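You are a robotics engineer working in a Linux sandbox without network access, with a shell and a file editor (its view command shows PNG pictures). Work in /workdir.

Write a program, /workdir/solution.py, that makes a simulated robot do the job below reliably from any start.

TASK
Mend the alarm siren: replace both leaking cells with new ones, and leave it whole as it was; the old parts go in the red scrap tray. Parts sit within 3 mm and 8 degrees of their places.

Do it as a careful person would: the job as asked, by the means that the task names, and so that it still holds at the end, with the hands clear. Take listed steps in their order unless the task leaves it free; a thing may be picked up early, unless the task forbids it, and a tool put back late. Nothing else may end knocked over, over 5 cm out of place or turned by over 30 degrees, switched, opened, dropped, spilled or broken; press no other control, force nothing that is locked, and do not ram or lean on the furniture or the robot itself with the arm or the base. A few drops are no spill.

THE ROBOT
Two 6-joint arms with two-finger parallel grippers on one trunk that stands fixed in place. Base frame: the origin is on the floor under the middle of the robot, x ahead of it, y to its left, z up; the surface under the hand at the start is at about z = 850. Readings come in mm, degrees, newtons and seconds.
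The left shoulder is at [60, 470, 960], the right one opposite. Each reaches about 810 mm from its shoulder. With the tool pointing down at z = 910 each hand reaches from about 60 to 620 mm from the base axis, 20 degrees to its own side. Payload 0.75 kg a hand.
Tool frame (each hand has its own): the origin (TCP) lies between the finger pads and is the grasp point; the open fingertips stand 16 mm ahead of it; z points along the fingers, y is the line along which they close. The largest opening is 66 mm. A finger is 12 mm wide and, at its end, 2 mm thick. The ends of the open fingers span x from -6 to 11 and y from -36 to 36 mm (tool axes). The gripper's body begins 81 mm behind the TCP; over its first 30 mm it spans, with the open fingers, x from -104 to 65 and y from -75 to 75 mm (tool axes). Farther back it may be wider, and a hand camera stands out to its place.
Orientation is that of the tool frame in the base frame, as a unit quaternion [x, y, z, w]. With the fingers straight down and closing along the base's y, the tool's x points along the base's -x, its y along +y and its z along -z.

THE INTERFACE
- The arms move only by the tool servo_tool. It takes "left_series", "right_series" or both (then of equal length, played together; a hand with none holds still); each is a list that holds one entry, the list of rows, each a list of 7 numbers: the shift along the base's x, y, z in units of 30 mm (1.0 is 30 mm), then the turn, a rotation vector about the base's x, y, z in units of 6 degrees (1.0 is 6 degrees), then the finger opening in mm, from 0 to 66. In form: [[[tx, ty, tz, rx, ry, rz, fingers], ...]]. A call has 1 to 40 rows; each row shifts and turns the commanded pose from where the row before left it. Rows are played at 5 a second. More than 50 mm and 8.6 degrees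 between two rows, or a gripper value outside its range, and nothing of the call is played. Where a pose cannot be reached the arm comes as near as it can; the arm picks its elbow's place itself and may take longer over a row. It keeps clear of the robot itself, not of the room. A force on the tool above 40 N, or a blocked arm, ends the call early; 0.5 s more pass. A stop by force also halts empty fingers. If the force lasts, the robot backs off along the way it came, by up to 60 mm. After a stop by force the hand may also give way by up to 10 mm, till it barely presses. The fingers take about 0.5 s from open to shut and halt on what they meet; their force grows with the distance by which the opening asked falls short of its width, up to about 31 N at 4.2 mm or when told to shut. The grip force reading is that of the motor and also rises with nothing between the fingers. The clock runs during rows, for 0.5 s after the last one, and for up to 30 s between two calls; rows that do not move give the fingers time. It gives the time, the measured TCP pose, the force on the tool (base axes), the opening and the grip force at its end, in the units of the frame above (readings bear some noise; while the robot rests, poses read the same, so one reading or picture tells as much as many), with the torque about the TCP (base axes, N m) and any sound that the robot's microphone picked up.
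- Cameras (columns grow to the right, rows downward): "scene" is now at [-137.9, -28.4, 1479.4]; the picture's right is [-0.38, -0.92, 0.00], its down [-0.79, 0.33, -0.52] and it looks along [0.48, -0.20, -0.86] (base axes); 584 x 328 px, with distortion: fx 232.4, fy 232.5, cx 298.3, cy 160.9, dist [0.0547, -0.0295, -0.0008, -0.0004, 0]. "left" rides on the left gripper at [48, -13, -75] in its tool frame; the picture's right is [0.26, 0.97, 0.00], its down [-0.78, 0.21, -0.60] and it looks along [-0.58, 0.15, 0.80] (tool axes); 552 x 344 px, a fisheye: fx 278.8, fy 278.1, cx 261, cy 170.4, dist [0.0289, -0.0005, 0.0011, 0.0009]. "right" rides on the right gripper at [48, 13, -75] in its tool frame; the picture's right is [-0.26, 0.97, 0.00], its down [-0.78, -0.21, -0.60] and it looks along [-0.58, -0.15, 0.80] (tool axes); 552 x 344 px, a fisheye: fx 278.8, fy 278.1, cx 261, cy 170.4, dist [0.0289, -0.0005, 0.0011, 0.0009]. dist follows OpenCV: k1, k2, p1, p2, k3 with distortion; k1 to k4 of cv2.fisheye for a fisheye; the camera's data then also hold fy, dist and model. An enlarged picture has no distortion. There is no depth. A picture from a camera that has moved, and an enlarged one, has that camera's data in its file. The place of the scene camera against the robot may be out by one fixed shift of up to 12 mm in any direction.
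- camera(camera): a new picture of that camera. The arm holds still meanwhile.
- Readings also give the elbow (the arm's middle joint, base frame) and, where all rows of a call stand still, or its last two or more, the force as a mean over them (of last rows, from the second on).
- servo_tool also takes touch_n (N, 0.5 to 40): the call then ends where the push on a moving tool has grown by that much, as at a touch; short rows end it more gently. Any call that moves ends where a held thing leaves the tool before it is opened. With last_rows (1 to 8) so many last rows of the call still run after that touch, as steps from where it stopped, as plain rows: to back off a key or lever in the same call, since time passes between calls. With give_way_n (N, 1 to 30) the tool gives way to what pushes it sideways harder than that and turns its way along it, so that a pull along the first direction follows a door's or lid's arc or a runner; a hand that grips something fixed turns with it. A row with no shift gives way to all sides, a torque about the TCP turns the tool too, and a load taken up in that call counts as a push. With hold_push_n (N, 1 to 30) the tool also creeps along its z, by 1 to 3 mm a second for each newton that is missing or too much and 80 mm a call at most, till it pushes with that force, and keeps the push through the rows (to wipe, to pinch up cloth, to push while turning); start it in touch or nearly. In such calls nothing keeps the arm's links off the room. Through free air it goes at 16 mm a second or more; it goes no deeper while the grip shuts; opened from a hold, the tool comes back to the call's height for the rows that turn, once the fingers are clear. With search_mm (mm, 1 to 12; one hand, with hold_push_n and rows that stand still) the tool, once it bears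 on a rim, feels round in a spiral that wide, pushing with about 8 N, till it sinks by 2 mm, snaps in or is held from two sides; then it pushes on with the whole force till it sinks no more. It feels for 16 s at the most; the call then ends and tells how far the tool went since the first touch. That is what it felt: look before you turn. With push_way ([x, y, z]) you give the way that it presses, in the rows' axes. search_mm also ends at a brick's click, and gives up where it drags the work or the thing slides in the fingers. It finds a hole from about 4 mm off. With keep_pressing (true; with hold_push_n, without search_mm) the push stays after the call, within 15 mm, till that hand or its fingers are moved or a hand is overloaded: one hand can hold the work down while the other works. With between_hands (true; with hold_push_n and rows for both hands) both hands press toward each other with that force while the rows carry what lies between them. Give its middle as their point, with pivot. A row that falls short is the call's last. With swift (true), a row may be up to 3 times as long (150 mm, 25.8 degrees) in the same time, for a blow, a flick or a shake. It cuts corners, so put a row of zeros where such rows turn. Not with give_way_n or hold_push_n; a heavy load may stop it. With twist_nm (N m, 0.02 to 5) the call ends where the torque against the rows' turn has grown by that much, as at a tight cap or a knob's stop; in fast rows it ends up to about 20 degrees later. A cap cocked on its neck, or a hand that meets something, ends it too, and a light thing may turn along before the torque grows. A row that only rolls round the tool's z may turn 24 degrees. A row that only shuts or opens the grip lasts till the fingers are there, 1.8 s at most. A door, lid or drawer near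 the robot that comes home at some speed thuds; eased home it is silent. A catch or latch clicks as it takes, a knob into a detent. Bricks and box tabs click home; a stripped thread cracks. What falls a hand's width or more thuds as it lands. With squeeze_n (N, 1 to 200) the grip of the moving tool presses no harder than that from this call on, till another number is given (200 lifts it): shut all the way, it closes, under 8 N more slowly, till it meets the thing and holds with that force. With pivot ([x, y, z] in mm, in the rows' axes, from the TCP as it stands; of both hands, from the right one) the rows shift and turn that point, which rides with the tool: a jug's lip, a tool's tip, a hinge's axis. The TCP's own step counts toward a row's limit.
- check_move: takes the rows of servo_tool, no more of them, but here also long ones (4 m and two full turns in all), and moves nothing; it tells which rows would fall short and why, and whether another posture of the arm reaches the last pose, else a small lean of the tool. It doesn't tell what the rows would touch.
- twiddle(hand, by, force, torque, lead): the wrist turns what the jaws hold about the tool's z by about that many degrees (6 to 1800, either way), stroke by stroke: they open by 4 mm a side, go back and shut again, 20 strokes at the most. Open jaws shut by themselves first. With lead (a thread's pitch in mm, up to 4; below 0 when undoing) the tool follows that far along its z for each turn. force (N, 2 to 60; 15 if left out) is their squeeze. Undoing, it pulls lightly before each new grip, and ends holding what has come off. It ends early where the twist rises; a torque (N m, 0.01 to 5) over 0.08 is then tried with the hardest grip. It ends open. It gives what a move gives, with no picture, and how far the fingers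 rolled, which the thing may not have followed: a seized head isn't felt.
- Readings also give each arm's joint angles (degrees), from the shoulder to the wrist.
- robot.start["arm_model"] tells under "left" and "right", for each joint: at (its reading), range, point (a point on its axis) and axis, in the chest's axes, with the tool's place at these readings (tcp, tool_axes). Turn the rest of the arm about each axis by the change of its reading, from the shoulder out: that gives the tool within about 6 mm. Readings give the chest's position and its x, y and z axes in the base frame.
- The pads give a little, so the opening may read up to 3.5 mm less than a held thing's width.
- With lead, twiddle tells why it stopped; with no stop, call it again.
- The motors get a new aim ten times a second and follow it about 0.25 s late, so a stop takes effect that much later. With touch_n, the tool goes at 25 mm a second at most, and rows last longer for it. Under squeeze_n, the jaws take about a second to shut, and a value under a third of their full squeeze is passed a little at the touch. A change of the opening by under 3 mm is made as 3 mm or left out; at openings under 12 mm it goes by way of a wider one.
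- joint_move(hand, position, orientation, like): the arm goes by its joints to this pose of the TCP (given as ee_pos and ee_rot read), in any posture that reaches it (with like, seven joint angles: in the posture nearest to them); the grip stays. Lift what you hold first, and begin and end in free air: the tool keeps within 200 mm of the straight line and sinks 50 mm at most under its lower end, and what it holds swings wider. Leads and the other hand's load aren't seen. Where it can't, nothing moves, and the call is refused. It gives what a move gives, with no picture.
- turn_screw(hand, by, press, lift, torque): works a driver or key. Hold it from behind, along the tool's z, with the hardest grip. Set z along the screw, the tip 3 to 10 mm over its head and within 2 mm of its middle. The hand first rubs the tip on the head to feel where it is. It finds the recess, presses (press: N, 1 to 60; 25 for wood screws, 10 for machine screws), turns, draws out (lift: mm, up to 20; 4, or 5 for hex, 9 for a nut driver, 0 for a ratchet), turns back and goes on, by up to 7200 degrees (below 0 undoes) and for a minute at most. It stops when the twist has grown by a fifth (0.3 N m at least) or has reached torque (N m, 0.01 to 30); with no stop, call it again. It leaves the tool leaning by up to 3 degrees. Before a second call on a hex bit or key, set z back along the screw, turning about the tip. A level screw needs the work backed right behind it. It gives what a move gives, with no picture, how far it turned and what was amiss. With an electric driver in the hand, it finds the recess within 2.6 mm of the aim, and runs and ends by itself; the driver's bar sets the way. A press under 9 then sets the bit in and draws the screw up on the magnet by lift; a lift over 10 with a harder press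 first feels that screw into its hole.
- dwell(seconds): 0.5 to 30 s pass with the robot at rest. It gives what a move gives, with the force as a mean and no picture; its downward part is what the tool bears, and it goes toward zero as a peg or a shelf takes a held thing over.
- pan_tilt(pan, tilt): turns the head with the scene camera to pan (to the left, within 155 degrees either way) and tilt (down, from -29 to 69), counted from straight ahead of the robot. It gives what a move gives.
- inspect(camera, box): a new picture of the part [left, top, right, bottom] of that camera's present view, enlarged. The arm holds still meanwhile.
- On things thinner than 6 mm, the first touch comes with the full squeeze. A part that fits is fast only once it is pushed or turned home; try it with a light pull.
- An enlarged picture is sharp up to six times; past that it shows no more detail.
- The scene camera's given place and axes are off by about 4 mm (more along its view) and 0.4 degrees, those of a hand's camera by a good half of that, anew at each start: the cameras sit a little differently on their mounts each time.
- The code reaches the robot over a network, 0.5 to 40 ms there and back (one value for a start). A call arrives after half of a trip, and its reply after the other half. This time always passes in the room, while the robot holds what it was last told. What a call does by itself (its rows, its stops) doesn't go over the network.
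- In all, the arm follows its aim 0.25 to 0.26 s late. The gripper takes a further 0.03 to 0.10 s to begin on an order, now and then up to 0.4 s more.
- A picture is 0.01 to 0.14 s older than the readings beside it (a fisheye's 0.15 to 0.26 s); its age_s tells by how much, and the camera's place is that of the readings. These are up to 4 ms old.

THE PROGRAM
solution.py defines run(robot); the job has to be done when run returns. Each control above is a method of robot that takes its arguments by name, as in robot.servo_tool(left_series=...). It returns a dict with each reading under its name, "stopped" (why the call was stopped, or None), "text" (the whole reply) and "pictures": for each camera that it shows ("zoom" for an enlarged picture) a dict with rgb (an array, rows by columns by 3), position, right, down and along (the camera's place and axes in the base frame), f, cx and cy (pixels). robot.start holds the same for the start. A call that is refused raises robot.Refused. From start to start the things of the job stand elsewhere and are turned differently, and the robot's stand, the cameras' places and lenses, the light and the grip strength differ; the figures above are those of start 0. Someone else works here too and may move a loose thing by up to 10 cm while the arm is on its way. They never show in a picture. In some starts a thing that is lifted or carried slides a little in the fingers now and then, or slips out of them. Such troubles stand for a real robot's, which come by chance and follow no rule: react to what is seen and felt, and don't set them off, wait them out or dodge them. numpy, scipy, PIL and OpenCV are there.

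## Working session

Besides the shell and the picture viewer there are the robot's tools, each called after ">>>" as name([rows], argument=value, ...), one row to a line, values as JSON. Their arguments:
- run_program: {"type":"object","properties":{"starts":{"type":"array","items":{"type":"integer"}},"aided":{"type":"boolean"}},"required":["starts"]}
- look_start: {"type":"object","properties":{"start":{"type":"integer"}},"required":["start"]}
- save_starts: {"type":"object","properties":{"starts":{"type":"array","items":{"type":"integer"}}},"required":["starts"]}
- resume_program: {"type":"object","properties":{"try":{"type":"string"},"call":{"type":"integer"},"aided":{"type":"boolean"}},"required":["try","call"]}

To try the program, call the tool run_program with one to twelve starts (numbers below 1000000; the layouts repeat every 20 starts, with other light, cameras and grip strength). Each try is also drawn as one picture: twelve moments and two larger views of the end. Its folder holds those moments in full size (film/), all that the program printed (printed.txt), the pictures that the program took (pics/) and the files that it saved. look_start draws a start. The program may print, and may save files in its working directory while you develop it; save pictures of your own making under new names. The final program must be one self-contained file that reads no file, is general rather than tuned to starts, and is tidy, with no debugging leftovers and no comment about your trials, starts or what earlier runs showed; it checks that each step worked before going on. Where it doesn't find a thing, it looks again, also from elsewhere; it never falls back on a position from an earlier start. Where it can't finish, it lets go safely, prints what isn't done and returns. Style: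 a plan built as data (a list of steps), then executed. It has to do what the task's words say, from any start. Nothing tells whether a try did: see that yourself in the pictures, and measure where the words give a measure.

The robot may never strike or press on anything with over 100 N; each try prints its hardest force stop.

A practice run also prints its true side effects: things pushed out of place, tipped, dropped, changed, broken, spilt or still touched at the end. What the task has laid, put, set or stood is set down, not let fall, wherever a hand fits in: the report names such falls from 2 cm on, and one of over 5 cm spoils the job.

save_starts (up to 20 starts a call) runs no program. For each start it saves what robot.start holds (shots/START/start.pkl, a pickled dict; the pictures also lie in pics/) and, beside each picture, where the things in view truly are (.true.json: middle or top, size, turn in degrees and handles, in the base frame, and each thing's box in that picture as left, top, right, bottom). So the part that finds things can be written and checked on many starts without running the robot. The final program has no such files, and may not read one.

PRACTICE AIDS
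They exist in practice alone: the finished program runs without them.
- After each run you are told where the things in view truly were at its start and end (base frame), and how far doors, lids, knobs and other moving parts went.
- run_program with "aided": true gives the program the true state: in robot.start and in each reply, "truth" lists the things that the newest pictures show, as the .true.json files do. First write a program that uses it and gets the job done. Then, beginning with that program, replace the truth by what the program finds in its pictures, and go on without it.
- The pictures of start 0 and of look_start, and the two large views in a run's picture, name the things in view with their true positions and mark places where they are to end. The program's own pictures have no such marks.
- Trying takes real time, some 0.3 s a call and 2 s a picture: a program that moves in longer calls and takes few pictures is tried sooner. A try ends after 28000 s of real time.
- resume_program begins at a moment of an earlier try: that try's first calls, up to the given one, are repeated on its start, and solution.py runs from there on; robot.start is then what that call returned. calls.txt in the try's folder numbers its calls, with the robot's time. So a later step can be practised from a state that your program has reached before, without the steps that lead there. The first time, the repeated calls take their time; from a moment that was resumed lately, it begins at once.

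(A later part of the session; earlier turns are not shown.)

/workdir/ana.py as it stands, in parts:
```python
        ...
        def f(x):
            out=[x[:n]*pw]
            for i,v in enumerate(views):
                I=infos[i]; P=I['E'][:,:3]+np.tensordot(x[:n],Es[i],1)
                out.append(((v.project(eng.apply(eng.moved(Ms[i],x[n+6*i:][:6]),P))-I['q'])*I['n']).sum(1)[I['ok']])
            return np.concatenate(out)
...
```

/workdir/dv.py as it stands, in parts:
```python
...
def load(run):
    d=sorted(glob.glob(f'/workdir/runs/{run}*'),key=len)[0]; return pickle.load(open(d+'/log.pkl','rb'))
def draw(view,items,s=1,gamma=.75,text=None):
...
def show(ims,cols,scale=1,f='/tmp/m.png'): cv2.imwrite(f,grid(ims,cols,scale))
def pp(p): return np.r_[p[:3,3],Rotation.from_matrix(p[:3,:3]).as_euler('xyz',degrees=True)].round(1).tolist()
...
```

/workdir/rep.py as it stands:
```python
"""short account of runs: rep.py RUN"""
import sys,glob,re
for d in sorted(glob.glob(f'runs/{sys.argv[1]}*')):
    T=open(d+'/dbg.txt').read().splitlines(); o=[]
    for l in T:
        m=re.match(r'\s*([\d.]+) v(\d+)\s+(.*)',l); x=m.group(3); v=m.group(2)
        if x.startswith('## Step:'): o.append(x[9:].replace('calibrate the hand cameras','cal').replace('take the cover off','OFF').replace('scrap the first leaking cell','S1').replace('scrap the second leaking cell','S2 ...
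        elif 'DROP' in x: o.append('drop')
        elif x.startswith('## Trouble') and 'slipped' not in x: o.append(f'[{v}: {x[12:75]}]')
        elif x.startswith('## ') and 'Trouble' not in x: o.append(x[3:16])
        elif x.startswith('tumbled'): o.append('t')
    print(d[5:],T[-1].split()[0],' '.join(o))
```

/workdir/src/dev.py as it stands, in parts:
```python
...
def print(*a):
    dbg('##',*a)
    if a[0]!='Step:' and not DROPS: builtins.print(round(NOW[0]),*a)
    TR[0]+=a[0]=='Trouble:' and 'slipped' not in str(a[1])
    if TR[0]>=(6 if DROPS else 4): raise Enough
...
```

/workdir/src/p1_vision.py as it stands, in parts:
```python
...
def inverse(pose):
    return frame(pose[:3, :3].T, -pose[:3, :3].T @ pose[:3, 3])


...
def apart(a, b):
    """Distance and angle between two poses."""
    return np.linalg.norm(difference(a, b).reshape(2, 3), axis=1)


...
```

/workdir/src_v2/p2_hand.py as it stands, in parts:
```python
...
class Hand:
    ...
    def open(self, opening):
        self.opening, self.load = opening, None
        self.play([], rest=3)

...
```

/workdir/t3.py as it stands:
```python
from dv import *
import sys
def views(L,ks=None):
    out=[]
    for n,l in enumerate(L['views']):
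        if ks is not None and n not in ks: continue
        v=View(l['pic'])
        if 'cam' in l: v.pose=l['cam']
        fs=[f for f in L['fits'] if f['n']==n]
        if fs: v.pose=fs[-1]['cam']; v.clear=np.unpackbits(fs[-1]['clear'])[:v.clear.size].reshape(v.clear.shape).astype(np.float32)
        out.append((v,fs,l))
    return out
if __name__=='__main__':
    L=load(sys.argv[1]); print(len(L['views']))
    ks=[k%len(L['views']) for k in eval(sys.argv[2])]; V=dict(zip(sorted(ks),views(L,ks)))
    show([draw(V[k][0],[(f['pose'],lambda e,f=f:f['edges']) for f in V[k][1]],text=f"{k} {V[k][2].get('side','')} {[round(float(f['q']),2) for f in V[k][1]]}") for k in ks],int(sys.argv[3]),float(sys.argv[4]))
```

>>> run_program(starts=[29,100,101,103,104,113,109,108])

```text
start 29: the program ran to its end; ended at 396 s after 318 calls; force stops 0; side effects: none; picture: runs/018_start29/film.png
truly, at the start (base frame, mm): new green cell middle [392.0, -265.0, 870.0], turned -90.0 degrees; new green cell middle [448.0, -265.0, 870.0], turned -90.0 degrees; siren cover middle [417.0, -130.0, 887.0], turned -90.0 degrees; red scrap tray top [437.0, 55.0, 862.0], turned -90.0 degrees; red scrap tray middle [437.0, 55.0, 869.0], turned -90.0 degrees; alarm siren base middle [417.0, -127.0, 870.0], turned -90.0 degrees; narrow blue kit board middle [425.0, -140.0, 858.0], turned -90.0 degrees; pliers middle [613.0, -209.0, 858.0], turned -70.0 degrees; preheater dial middle [611.0, -56.0, 874.0], turned to 0.0 degrees (shut 0.0, open 240.0); iron cord middle [675.0, -404.0, 856.0]; siren leaflet middle [447.0, -710.0, 983.0], turned -91.0 degrees; flux brush middle [698.0, -502.0, 854.0], turned 2.0 degrees
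truly, at the end (base frame, mm): new green cell middle [406.0, -149.0, 875.0], turned -89.0 degrees; new green cell middle [434.0, -148.0, 876.0], turned -89.0 degrees; siren cover middle [420.0, -131.0, 887.0], turned -89.0 degrees; leaking cell middle [413.0, 57.0, 869.0], turned -90.0 degrees; leaking cell middle [463.0, 54.0, 869.0], turned -89.0 degrees; red scrap tray top [437.0, 55.0, 862.0], turned -90.0 degrees; red scrap tray middle [437.0, 55.0, 869.0], turned -90.0 degrees; narrow blue kit board middle [425.0, -140.0, 858.0], turned -90.0 degrees; alarm siren base middle [420.0, -128.0, 870.0], turned -89.0 degrees; pliers middle [613.0, -209.0, 858.0], turned -70.0 degrees; preheater power key middle [620.0, -100.0, 876.0], slid to -0.0 (shut 0.0, open 2.0); preheater dial middle [611.0, -56.0, 874.0], turned to 0.0 degrees (shut 0.0, open 240.0); iron cord middle [675.0, -404.0, 856.0]; board preheater middle [700.0, -10.0, 875.0], turned -90.0 degrees; preheater plug middle [790.0, 197.0, 901.0], turned -90.0 degrees; preheater cord middle [767.0, 131.0, 872.0]
truly, parts that move: preheater dial turns from 0 (shut) to 240 (open) degrees: 0 at the start, 0 to 0 on the way, 0 at the end; preheater power key slides from 0 (shut) to 2 (open) mm: -0 at the start, -0 to -0 on the way, -0 at the end

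start 100: the program ran to its end; ended at 567 s after 460 calls; force stops 0; side effects: none; picture: runs/018_start100/film.png
truly, at the start (base frame, mm): new green cell middle [292.0, -165.0, 870.0], turned -90.0 degrees; new green cell middle [348.0, -165.0, 870.0], turned -90.0 degrees; siren cover middle [317.0, -30.0, 887.0], turned -90.0 degrees; red scrap tray top [337.0, 155.0, 862.0], turned -90.0 degrees; red scrap tray middle [337.0, 155.0, 869.0], turned -90.0 degrees; alarm siren base middle [317.0, -27.0, 870.0], turned -90.0 degrees; narrow blue kit board middle [325.0, -40.0, 858.0], turned -90.0 degrees; pliers middle [513.0, -108.0, 858.0], turned -70.0 degrees; preheater dial middle [511.0, 44.0, 874.0], turned to 0.0 degrees (shut 0.0, open 240.0); preheater power key middle [520.0, 0.0, 876.0], slid to -0.0 (shut 0.0, open 2.0); iron cord middle [576.0, -304.0, 856.0]; siren leaflet middle [359.0, -551.0, 983.0], turned -92.0 degrees; board preheater middle [600.0, 90.0, 875.0], turned -90.0 degrees; flux brush middle [598.0, -402.0, 854.0], turned 2.0 degrees; lacquer brush middle [598.0, -422.0, 854.0], turned 2.0 degrees; soldering iron middle [701.0, -215.0, 891.0], turned -90.0 degrees
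truly, at the end (base frame, mm): new green cell middle [307.0, -48.0, 875.0], turned -92.0 degrees; new green cell middle [335.0, -49.0, 875.0], turned -92.0 degrees; siren cover middle [322.0, -31.0, 887.0], turned -92.0 degrees; leaking cell middle [361.0, 155.0, 869.0], turned -90.0 degrees; leaking cell middle [312.0, 156.0, 869.0], turned -89.0 degrees; red scrap tray top [337.0, 155.0, 862.0], turned -90.0 degrees; red scrap tray middle [337.0, 155.0, 869.0], turned -90.0 degrees; narrow blue kit board middle [325.0, -40.0, 858.0], turned -90.0 degrees; alarm siren base middle [322.0, -28.0, 870.0], turned -92.0 degrees; pliers middle [513.0, -108.0, 858.0], turned -70.0 degrees; preheater power key middle [520.0, 0.0, 876.0], slid to -0.0 (shut 0.0, open 2.0); preheater dial middle [511.0, 44.0, 874.0], turned to 0.0 degrees (shut 0.0, open 240.0); iron cord middle [576.0, -304.0, 856.0]; board preheater middle [600.0, 90.0, 875.0], turned -90.0 degrees; preheater plug middle [690.0, 297.0, 901.0], turned -90.0 degrees; preheater cord middle [667.0, 231.0, 872.0]
truly, parts that move: preheater dial turns from 0 (shut) to 240 (open) degrees: 0 at the start, 0 to 0 on the way, 0 at the end; preheater power key slides from 0 (shut) to 2 (open) mm: -0 at the start, -0 to -0 on the way, -0 at the end

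start 101: the program ran to its end; ended at 473 s after 352 calls; force stops 0; side effects: al old1 on the floor; al cell2 is still touched; al old1 was dropped, not set down; picture: runs/018_start101/film.png
truly, at the start (base frame, mm): new green cell middle [342.0, -115.0, 870.0], turned -90.0 degrees; new green cell middle [398.0, -115.0, 870.0], turned -90.0 degrees; siren cover middle [367.0, 20.0, 887.0], turned -90.0 degrees; red scrap tray top [387.0, 205.0, 862.0], turned -90.0 degrees; red scrap tray middle [387.0, 205.0, 869.0], turned -90.0 degrees; alarm siren base middle [367.0, 23.0, 870.0], turned -90.0 degrees; narrow blue kit board middle [375.0, 10.0, 858.0], turned -90.0 degrees; preheater dial middle [561.0, 94.0, 874.0], turned to 0.0 degrees (shut 0.0, open 240.0); preheater power key middle [570.0, 50.0, 876.0], slid to -0.0 (shut 0.0, open 2.0); pliers middle [563.0, -58.0, 858.0], turned -70.0 degrees; board preheater middle [650.0, 140.0, 875.0], turned -90.0 degrees; iron cord middle [626.0, -254.0, 856.0]
truly, at the end (base frame, mm): new green cell middle [342.0, -114.0, 870.0], turned -90.0 degrees; new green cell middle [408.0, -37.0, 865.0], turned -91.0 degrees; siren cover middle [455.0, -13.0, 875.0], turned -89.0 degrees; leaking cell middle [363.0, 206.0, 869.0], turned -88.0 degrees; red scrap tray top [387.0, 206.0, 862.0], turned -90.0 degrees; narrow blue kit board middle [375.0, 11.0, 858.0], turned -90.0 degrees; alarm siren base middle [367.0, 25.0, 870.0], turned -90.0 degrees; pliers middle [563.0, -58.0, 858.0], turned -70.0 degrees; preheater power key middle [570.0, 50.0, 876.0], slid to -0.0 (shut 0.0, open 2.0); preheater dial middle [561.0, 94.0, 874.0], turned to 0.0 degrees (shut 0.0, open 240.0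); red scrap tray middle [387.0, 206.0, 869.0], turned -90.0 degrees; iron cord middle [626.0, -254.0, 856.0]; board preheater middle [650.0, 140.0, 875.0], turned -90.0 degrees; glass dish middle [720.0, -55.0, 857.0], turned -90.0 degrees; soldering iron middle [751.0, -165.0, 891.0], turned -90.0 degrees; iron stand middle [767.0, -165.0, 876.0], turned -90.0 degrees
truly, parts that move: preheater dial turns from 0 (shut) to 240 (open) degrees: 0 at the start, 0 to 0 on the way, 0 at the end; preheater power key slides from 0 (shut) to 2 (open) mm: -0 at the start, -0 to -0 on the way, -0 at the end

start 103: the program ran to its end; ended at 482 s after 386 calls; force stops 0; side effects: none; picture: runs/018_start103/film.png
truly, at the start (base frame, mm): new green cell middle [292.0, -215.0, 870.0], turned -90.0 degrees; new green cell middle [348.0, -215.0, 870.0], turned -90.0 degrees; siren cover middle [317.0, -80.0, 887.0], turned -90.0 degrees; red scrap tray top [337.0, 105.0, 862.0], turned -90.0 degrees; alarm siren base middle [317.0, -77.0, 870.0], turned -90.0 degrees; red scrap tray middle [337.0, 105.0, 869.0], turned -90.0 degrees; narrow blue kit board middle [325.0, -90.0, 858.0], turned -90.0 degrees; preheater dial middle [511.0, -6.0, 874.0], turned to 0.0 degrees (shut 0.0, open 240.0); preheater power key middle [520.0, -50.0, 876.0], slid to -0.0 (shut 0.0, open 2.0); pliers middle [513.0, -158.0, 858.0], turned -70.0 degrees; board preheater middle [600.0, 40.0, 875.0], turned -90.0 degrees; iron cord middle [576.0, -354.0, 856.0]
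truly, at the end (base frame, mm): new green cell middle [303.0, -97.0, 876.0], turned -90.0 degrees; new green cell middle [331.0, -97.0, 876.0], turned -90.0 degrees; siren cover middle [317.0, -79.0, 887.0], turned -90.0 degrees; leaking cell middle [362.0, 105.0, 869.0], turned -90.0 degrees; leaking cell middle [310.0, 106.0, 869.0], turned -119.0 degrees; red scrap tray top [337.0, 105.0, 862.0], turned -90.0 degrees; red scrap tray middle [337.0, 105.0, 869.0], turned -90.0 degrees; narrow blue kit board middle [325.0, -90.0, 858.0], turned -90.0 degrees; alarm siren base middle [317.0, -76.0, 870.0], turned -90.0 degrees; pliers middle [513.0, -158.0, 858.0], turned -70.0 degrees; preheater power key middle [520.0, -50.0, 876.0], slid to -0.0 (shut 0.0, open 2.0); preheater dial middle [511.0, -6.0, 874.0], turned to 0.0 degrees (shut 0.0, open 240.0); iron cord middle [576.0, -354.0, 856.0]; board preheater middle [600.0, 40.0, 875.0], turned -90.0 degrees; preheater plug middle [690.0, 247.0, 901.0], turned -90.0 degrees; preheater cord middle [667.0, 181.0, 872.0]
truly, parts that move: preheater dial turns from 0 (shut) to 240 (open) degrees: 0 at the start, 0 to 0 on the way, 0 at the end; preheater power key slides from 0 (shut) to 2 (open) mm: -0 at the start, -0 to -0 on the way, -0 at the end

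start 104: the program ran to its end; ended at 524 s after 424 calls; force stops 0; side effects: none; picture: runs/018_start104/film.png
truly, at the start (base frame, mm): new green cell middle [342.0, -215.0, 870.0], turned -90.0 degrees; new green cell middle [398.0, -215.0, 870.0], turned -90.0 degrees; siren cover middle [367.0, -80.0, 887.0], turned -90.0 degrees; red scrap tray top [387.0, 105.0, 862.0], turned -90.0 degrees; red scrap tray middle [387.0, 105.0, 869.0], turned -90.0 degrees; alarm siren base middle [367.0, -77.0, 870.0], turned -90.0 degrees; narrow blue kit board middle [375.0, -90.0, 858.0], turned -90.0 degrees; preheater dial middle [561.0, -6.0, 874.0], turned to 0.0 degrees (shut 0.0, open 240.0); pliers middle [563.0, -158.0, 858.0], turned -70.0 degrees; preheater power key middle [570.0, -50.0, 876.0], slid to -0.0 (shut 0.0, open 2.0); board preheater middle [650.0, 40.0, 875.0], turned -90.0 degrees; iron cord middle [626.0, -354.0, 856.0]
truly, at the end (base frame, mm): new green cell middle [357.0, -97.0, 875.0], turned -91.0 degrees; new green cell middle [385.0, -98.0, 876.0], turned -91.0 degrees; siren cover middle [371.0, -80.0, 887.0], turned -90.0 degrees; leaking cell middle [407.0, 105.0, 869.0], turned -89.0 degrees; leaking cell middle [365.0, 107.0, 869.0], turned -90.0 degrees; red scrap tray top [386.0, 105.0, 862.0], turned -90.0 degrees; red scrap tray middle [386.0, 105.0, 869.0], turned -90.0 degrees; narrow blue kit board middle [376.0, -90.0, 858.0], turned -90.0 degrees; alarm siren base middle [371.0, -77.0, 870.0], turned -91.0 degrees; pliers middle [563.0, -158.0, 858.0], turned -70.0 degrees; preheater power key middle [570.0, -50.0, 876.0], slid to -0.0 (shut 0.0, open 2.0); preheater dial middle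 [561.0, -6.0, 874.0], turned to 0.0 degrees (shut 0.0, open 240.0); iron cord middle [626.0, -354.0, 856.0]; board preheater middle [650.0, 40.0, 875.0], turned -90.0 degrees; preheater plug middle [740.0, 247.0, 901.0], turned -90.0 degrees; preheater cord middle [717.0, 181.0, 872.0]
truly, parts that move: preheater dial turns from 0 (shut) to 240 (open) degrees: 0 at the start, 0 to 0 on the way, 0 at the end; preheater power key slides from 0 (shut) to 2 (open) mm: -0 at the start, -0 to -0 on the way, -0 at the end

start 113: the program ran to its end; ended at 623 s after 489 calls; force stops 0; side effects: none; picture: runs/018_start113/film.png
truly, at the start (base frame, mm): new green cell middle [292.0, -65.0, 870.0], turned -90.0 degrees; new green cell middle [348.0, -65.0, 870.0], turned -90.0 degrees; siren cover middle [317.0, 70.0, 887.0], turned -90.0 degrees; red scrap tray top [337.0, 255.0, 862.0], turned -90.0 degrees; red scrap tray middle [337.0, 255.0, 869.0], turned -90.0 degrees; alarm siren base middle [317.0, 73.0, 870.0], turned -90.0 degrees; narrow blue kit board middle [325.0, 60.0, 858.0], turned -90.0 degrees; preheater dial middle [511.0, 144.0, 874.0], turned to 0.0 degrees (shut 0.0, open 240.0); board preheater middle [600.0, 190.0, 875.0], turned -90.0 degrees; pliers middle [513.0, -9.0, 858.0], turned -70.0 degrees; iron cord middle [576.0, -204.0, 856.0]; preheater cord middle [667.0, 331.0, 872.0]; siren leaflet middle [340.0, -475.0, 983.0], turned -92.0 degrees; preheater plug middle [690.0, 397.0, 901.0], turned -90.0 degrees; flux brush middle [598.0, -302.0, 854.0], turned 2.0 degrees; soldering iron middle [701.0, -115.0, 891.0], turned -90.0 degrees
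truly, at the end (base frame, mm): new green cell middle [309.0, 53.0, 875.0], turned -88.0 degrees; new green cell middle [337.0, 54.0, 875.0], turned -88.0 degrees; siren cover middle [323.0, 72.0, 887.0], turned -88.0 degrees; leaking cell middle [365.0, 252.0, 869.0], turned -120.0 degrees; leaking cell middle [313.0, 257.0, 869.0], turned -89.0 degrees; red scrap tray top [338.0, 254.0, 862.0], turned -90.0 degrees; red scrap tray middle [338.0, 254.0, 869.0], turned -90.0 degrees; narrow blue kit board middle [325.0, 60.0, 858.0], turned -90.0 degrees; alarm siren base middle [322.0, 75.0, 870.0], turned -88.0 degrees; pliers middle [513.0, -9.0, 858.0], turned -70.0 degrees; preheater power key middle [520.0, 100.0, 876.0], slid to -0.0 (shut 0.0, open 2.0); preheater dial middle [511.0, 144.0, 874.0], turned to 0.0 degrees (shut 0.0, open 240.0); iron cord middle [576.0, -204.0, 856.0]; board preheater middle [600.0, 190.0, 875.0], turned -90.0 degrees; preheater plug middle [690.0, 397.0, 901.0], turned -90.0 degrees; preheater cord middle [667.0, 331.0, 872.0]
truly, parts that move: preheater dial turns from 0 (shut) to 240 (open) degrees: 0 at the start, 0 to 0 on the way, 0 at the end; preheater power key slides from 0 (shut) to 2 (open) mm: -0 at the start, -0 to -0 on the way, -0 at the end

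start 109: the program ran to its end; ended at 456 s after 365 calls; force stops 0; side effects: none; picture: runs/018_start109/film.png
truly, at the start (base frame, mm): new green cell middle [392.0, -265.0, 870.0], turned -90.0 degrees; new green cell middle [448.0, -265.0, 870.0], turned -90.0 degrees; siren cover middle [417.0, -130.0, 887.0], turned -90.0 degrees; red scrap tray top [437.0, 55.0, 862.0], turned -90.0 degrees; red scrap tray middle [437.0, 55.0, 869.0], turned -90.0 degrees; alarm siren base middle [417.0, -127.0, 870.0], turned -90.0 degrees; narrow blue kit board middle [425.0, -140.0, 858.0], turned -90.0 degrees; pliers middle [613.0, -209.0, 858.0], turned -70.0 degrees; preheater dial middle [611.0, -56.0, 874.0], turned to 0.0 degrees (shut 0.0, open 240.0); preheater power key middle [620.0, -100.0, 876.0], slid to -0.0 (shut 0.0, open 2.0); iron cord middle [675.0, -404.0, 856.0]; siren leaflet middle [447.0, -710.0, 983.0], turned -91.0 degrees
truly, at the end (base frame, mm): new green cell middle [404.0, -148.0, 875.0], turned -94.0 degrees; siren cover middle [419.0, -131.0, 887.0], turned -94.0 degrees; leaking cell middle [463.0, 54.0, 869.0], turned -90.0 degrees; leaking cell middle [412.0, 57.0, 869.0], turned -90.0 degrees; red scrap tray top [437.0, 55.0, 862.0], turned -90.0 degrees; red scrap tray middle [437.0, 55.0, 869.0], turned -90.0 degrees; narrow blue kit board middle [425.0, -140.0, 858.0], turned -90.0 degrees; alarm siren base middle [419.0, -128.0, 870.0], turned -94.0 degrees; pliers middle [613.0, -209.0, 858.0], turned -70.0 degrees; preheater power key middle [620.0, -100.0, 876.0], slid to -0.0 (shut 0.0, open 2.0); preheater dial middle [611.0, -56.0, 874.0], turned to 0.0 degrees (shut 0.0, open 240.0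); iron cord middle [675.0, -404.0, 856.0]; board preheater middle [700.0, -10.0, 875.0], turned -90.0 degrees; preheater plug middle [790.0, 197.0, 901.0], turned -90.0 degrees; preheater cord middle [767.0, 131.0, 872.0]; soldering iron middle [801.0, -315.0, 891.0], turned -90.0 degrees
truly, parts that move: preheater dial turns from 0 (shut) to 240 (open) degrees: 0 at the start, 0 to 0 on the way, 0 at the end; preheater power key slides from 0 (shut) to 2 (open) mm: -0 at the start, -0 to -0 on the way, -0 at the end

start 108: the simulator could not run this start; take another
```

```bash
cd /workdir; python rep.py 018; grep -E "##|bench|tumbled" runs/018_start101/dbg.txt | cut -c1-200 | sed -e 's/bench \[[^]]*\]//' | sed -n '6,40p'
```

```text
018_start100 567.3 cal@1 OFF@7 S1@13 drop S1@19 S1@25 S2@30 S2@36 F1@41 drop F1@46 [51: the new cell is not where it was] F1@53 F2@59 ON@65 drop OFF@73 ON@79 The siren is 
018_start101 473.0 cal@1 OFF@6 S1@12 drop S1@18 S2@23 drop t t F1@31 drop t t t t t t [41: cannot find the leaking cell] t t t F1@45 [47: the right hand did not get hold of the new cell] t t t t t t F1@54 [56: the right hand did not get hold of the new cell] t t F1@59 [61: the right hand did not get hold of the new cell] t S2@63 [64: the leaking cell is not where it was] t t t t t t F1@71 [73: the right hand did not get hold of the new cell]
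018_start103 481.7 cal@1 [7: the left camera does not show the fingertips clearly] cal@8 OFF@13 S1@19 drop S1@25 S2@30 drop S2@36 F1@41 drop F1@45 F2@51 ON@57 drop t OFF@64 ON@68 The siren is 
018_start104 524.2 cal@1 OFF@7 drop S1@13 drop OFF@19 S1@23 S2@28 S2@34 drop S2@38 F1@43 drop F1@47 F2@53 ON@59 drop OFF@67 ON@73 The siren is 
018_start109 456.2 cal@1 OFF@6 drop OFF@12 S1@16 S2@23 drop S2@29 F1@34 drop F1@38 F2@44 ON@50 drop t OFF@57 ON@61 The siren is 
018_start113 622.8 cal@1 OFF@9 drop S1@15 S1@21 drop S1@25 S2@30 drop t S2@37 F1@42 F2@48 drop F2@52 [54: the left hand did not get hold of the new cell] F2@55 [57: the left hand did not get hold of the new cell] F2@58 [60: the left hand did not get hold of the new cell] F2@61 [63: the left hand did not get hold of the new cell] F2@64 ON@70 drop OFF@76 ON@80 The siren is 
018_start29 395.9 cal@1 OFF@6 S1@12 S1@18 S2@23 F1@30 F2@36 ON@42 drop t OFF@49 ON@53 The siren is 
  77.1 v12  ## Step: scrap the first leaking cell
 121.6 v17  ## DROP row 2 of 4
 124.1 v17  ## Trouble: the leaking cell slipped out of the right hand
 127.7 v18    open True siren [-11, -9, 1] cover [30, 76, 0] tray [-195, 11, 180] old [[7, -23, 1], [19, -76, -3]] new [[126, -32, -2], [126, 24, -2]]
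 127.7 v18  ## Step: scrap the first leaking cell
 166.1 v23    open True siren [-11, -9, 1] cover [30, 76, 0] tray [-195, 11, 180] old [[7, -23, 1], [-206, -14, -175]] new [[126, -32, -2], [126, 25, -1]]
 166.1 v23  ## Step: scrap the second leaking cell
 207.3 v28  ## DROP row 1 of 4
 209.7 v28  ## Trouble: the leaking cell slipped out of the right hand
 213.3 v29    open True siren [-11, -8, 1] cover [30, 76, 0] tray [-195, 11, 180] old [[-206, -14, -175]] new [[126, 25, -1], [126, -32, -2]]
 216.3 v30   tumbled leaking cell [-206.0, -14.0, 11.0, 0.0, 0.0, -175.0]
 216.3 v30    open True siren [-11, -8, 1] cover [30, 76, 0] tray [-195, 11, 180] old [[-206, -14, -175]] new [[126, 25, -1], [126, -32, -2]]
 221.1 v31   tumbled leaking cell [-199.1, -10.0, 6.7, 0.3, 17.5, 1.0]
 221.1 v31    open True siren [-11, -8, 1] cover [30, 76, 0] tray [-195, 11, 180] old [[-206, -14, -175], [-199, -10, 1]] new [[126, 25, -1], [126, -32, -2]]
 224.1 v31  ## Step: fit the rear new cell
 241.6 v34  ## DROP row 1 of 5
 244.0 v34  ## Trouble: the new cell slipped out of the right hand
 247.7 v35    open True siren [-11, -8, 1] cover [30, 76, 0] tray [-195, 11, 180] old [[-206, -14, -175]] new [[126, -32, -2]]
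 250.6 v36   tumbled leaking cell [-206.0, -14.0, 11.0, 0.0, 0.0, -175.0]
 250.6 v36    open True siren [-11, -8, 1] cover [30, 76, 0] tray [-195, 11, 180] old [[-206, -14, -175]] new [[126, -32, -2]]
 255.6 v37   tumbled leaking cell [-206.0, -14.0, 11.0, 0.0, 0.0, -175.0]
 255.6 v37    open True siren [-11, -8, 1] cover [30, 76, 0] tray [-195, 11, 180] old [[-206, -14, -175]] new [[126, -32, -2]]
 260.7 v38   tumbled leaking cell [-206.0, -14.0, 11.0, 0.0, 0.0, -175.0]
 260.7 v38    open True siren [-11, -8, 1] cover [30, 76, 0] tray [-195, 11, 180] old [[-206, -14, -175]] new [[126, -32, -2]]
 266.0 v39   tumbled leaking cell [-206.0, -14.0, 11.0, 0.0, 0.0, -175.0]
 266.0 v39    open True siren [-11, -8, 1] cover [30, 76, 0] tray [-195, 11, 180] old [[-206, -14, -175]] new [[126, -32, -2]]
 272.2 v40   tumbled leaking cell [-206.0, -14.0, 11.0, 0.0, 0.0, -175.0]
 272.2 v40    open True siren [-11, -8, 1] cover [30, 76, 0] tray [-195, 11, 180] old [[-206, -14, -175]] new [[126, -32, -2]]
 277.4 v41   tumbled leaking cell [-206.0, -14.0, 11.0, 0.0, 0.0, -175.0]
 277.4 v41    open True siren [-11, -8, 1] cover [30, 76, 0] tray [-195, 11, 180] old [[-206, -14, -175]] new [[126, -32, -2]]
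 279.9 v41  ## Trouble: cannot find the leaking cell
 279.9 v42    open True siren [-11, -8, 1] cover [30, 76, 0] tray [-195, 11, 180] old [[-206, -14, -175]] new [[126, -32, -1]]
 282.9 v43   tumbled leaking cell [-206.0, -14.0, 11.0, 0.0, 0.0, -175.0]
 282.9 v43    open True siren [-11, -8, 1] cover [30, 76, 0] tray [-195, 11, 180] old [[-206, -14, -175]] new [[126, -32, -1]]
 287.7 v44   tumbled leaking cell [-198.5, -8.7, 9.1, 1.1, 17.5, 3.6]
```

```bash
cd /workdir && cat > t9.py <<'E'
"""t9.py cols scale RUN:k,k ..."""
from dv import *
import t3,sys
ims=[]
for a in sys.argv[3:]:
    r,ks=a.split(':'); L=load(r)
    for k in eval('['+ks+']'):
        (v,fs,l),=t3.views(L,[k]); fs=[f for f in fs if f['q']>.35]
        im=draw(v,[(f['pose'],lambda e,f=f:f['edges']) for f in fs],text=f"{r[-8:]} {k} {l.get('side','')} {[round(float(f['q']),2) for f in fs]}")
        ims.append(cv2.resize(im,(552,552*im.shape[0]//im.shape[1])))
show(ims,int(sys.argv[1]),float(sys.argv[2]))
E
python t9.py 4 .72 018_start101:35,47,56 018_start113:52,54,66 018_start100:51 018_start103:3; grep -A14 "v47 .*sight" runs/018_start101/dbg.txt | cut -c1-150 | head -12;  grep "mount" runs/018_start103/dbg.txt; python - <<'E'
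from dv import *
L=load('018_start103'); print([(f['n'],round(float(f['q']),2),pp(inverse(f['pose'])@f['cam'])[:3]) for f in L['fits'] if 2<=f['n']<=10 and f['n']!=8])
E
```

```text
 300.9 v47   sight new cell (0,) 0.93 [-0.2, -1.1, 0.7, 0.0, 0.4, 0.5]
 302.1 v47      mv r tips [50.  38.5 14.6] miss [-0.5  1.3  9.2  0.4  0.4 -0.1] push None F [-0.8 -1.9  9.8] gap 23.4
 303.2 v47      mv r tips [50.  38.5 14.6] miss [-0.7  1.6  9.1  0.5  0.5 -0.1] push None F [-1.5 -3.  14.2] gap 23.0
 304.3 v47      mv r tips [50.  38.5 14.6] miss [-0.7  1.4  9.   0.8  0.6 -0.2] push None F [-4.2 -5.8 15.2] gap 23.6
 305.5 v47      mv r tips [50.  38.5 14.6] miss [-0.9  1.5  8.9  0.6  0.7 -0.3] push None F [-4.  -6.9 17.4] gap 23.4
 306.6 v47      mv r tips [50.  38.5 14.6] miss [-0.9  1.9  8.8  0.6  0.9 -0.3] push None F [-4.7 -8.1 20.9] gap 23.0
 307.7 v47      mv r tips [50.  38.5 14.6] miss [-0.9  1.8  8.8  0.6  0.8 -0.1] push None F [-5.1 -7.9 22.3] gap 23.4
 308.8 v47      mv r tips [50.  38.5  9.6] miss [-1.2  2.4 13.5  0.8  1.  -0.3] push None F [ -7.5 -12.1  31.8] gap 22.7
 310.2 v47    shut right 0.0 25.5
 310.2 v47  ## Trouble: the right hand did not get hold of the new cell
 311.3 v47      mv r tips [48.6 50.6 24.2] miss [-0.   0.1 -0.1 -0.  -0.  -0.2] push 0 F [ 1.5 -4.2 23.3] gap 0.0
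 314.4 v47      mv r tips [48.7 49.2 65.1] miss [ -4.5 -11.  -29.4  -1.9  -2.4   1.6] push None F [-1.6 -1.9 -2. ] gap 11.0
  20.1 v7     mount left None [0.27, 0.72]
  28.0 v10    mount left [41.4, -15.1, -74.4, -36.5, -0.0, 75.2] [0.86, 0.97]
  32.8 v12    mount right [45.1, 13.0, -76.6, -36.6, 0.0, 104.9] [0.97, 1.0]
[(2, 0.92, [41.5, -14.9, -74.5]), (3, 0.61, [42.5, -15.9, -76.2]), (4, 0.59, [43.6, -15.1, -75.1]), (5, 0.62, [44.2, -17.2, -79.0]), (6, 0.27, [43.6, -15.1, -74.0]), (7, 0.72, [42.4, -14.5, -77.3]), (9, 0.86, [41.2, -15.1, -74.5]), (10, 0.97, [41.5, -15.1, -74.3])]
```

View /tmp/m.png

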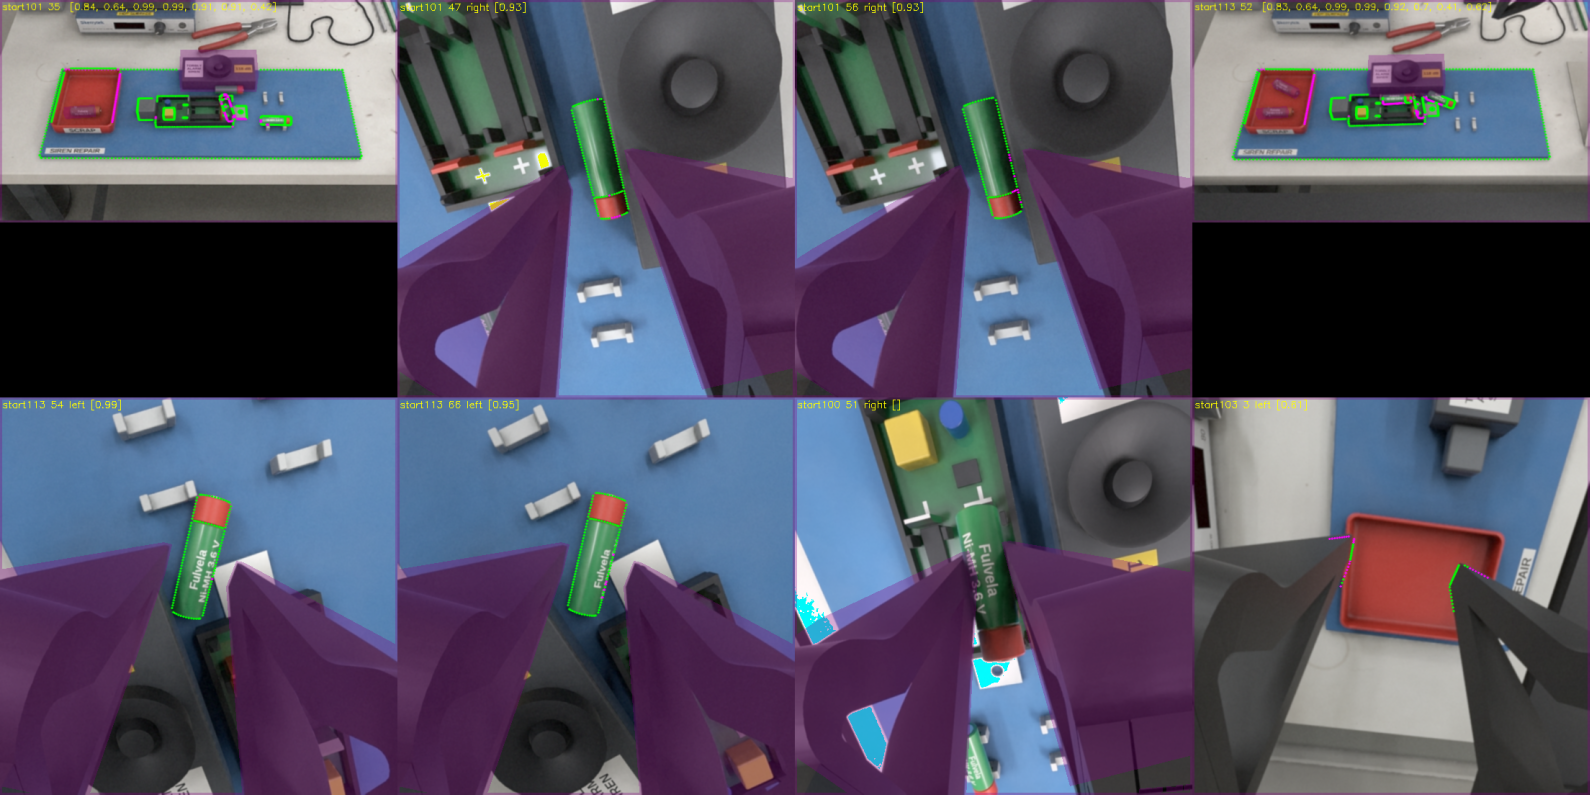

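```bash
cd /workdir && cat > u13.py <<'E'
from dv import *
import re
M=[]; G=[]
for d in sorted(glob.glob('runs/01[678]*')):
    L=pickle.load(open(d+'/log.pkl','rb'))
    for m in L['moves']:
        if m['push'] is None and apart(m['goal'],m['p0'])[0]<30: M.append((m['pose'][2,3]-m['goal'][2,3],m['force'][2],d[5:],m['t']))
    G+=[float(x) for x in re.findall(r'shut \w+ ([\d.]+)','\n'.join(L['text']))]
z=np.array([m[0] for m in M]); print(len(z),np.percentile(z,[1,50,90,99]))
print([(round(float(a),1),round(float(f)),d[4:],round(t)) for a,f,d,t in M if a>4.3 and '101' not in d])
G=np.array(G); print([(G[(G>a)&(G<b)].min(),G[(G>a)&(G<b)].max()) for a,b in((5,20),(20,40),(40,70))])
E
python u13.py
```

```text
2320 [-3.51  0.12  1.65  7.  ]
[(4.8, -1, 'start25', 126), (6.0, -2, 'start29', 64), (4.4, -2, 'start9', 57), (4.8, 11, 'start104', 95), (8.9, 15, 'start104', 130), (4.5, -1, 'start113', 44), (5.3, 11, 'start113', 373), (5.0, 5, 'start113', 396), (9.8, 12, 'start113', 397), (8.0, 9, 'start113', 425), (4.9, 3, 'start113', 447), (8.6, 12, 'start113', 448), (7.3, 12, 'start113', 476), (4.4, -3, 'start113', 537)]
[(np.float64(12.5), np.float64(13.2)), (np.float64(27.5), np.float64(27.6)), (np.float64(57.0), np.float64(57.5))]
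```

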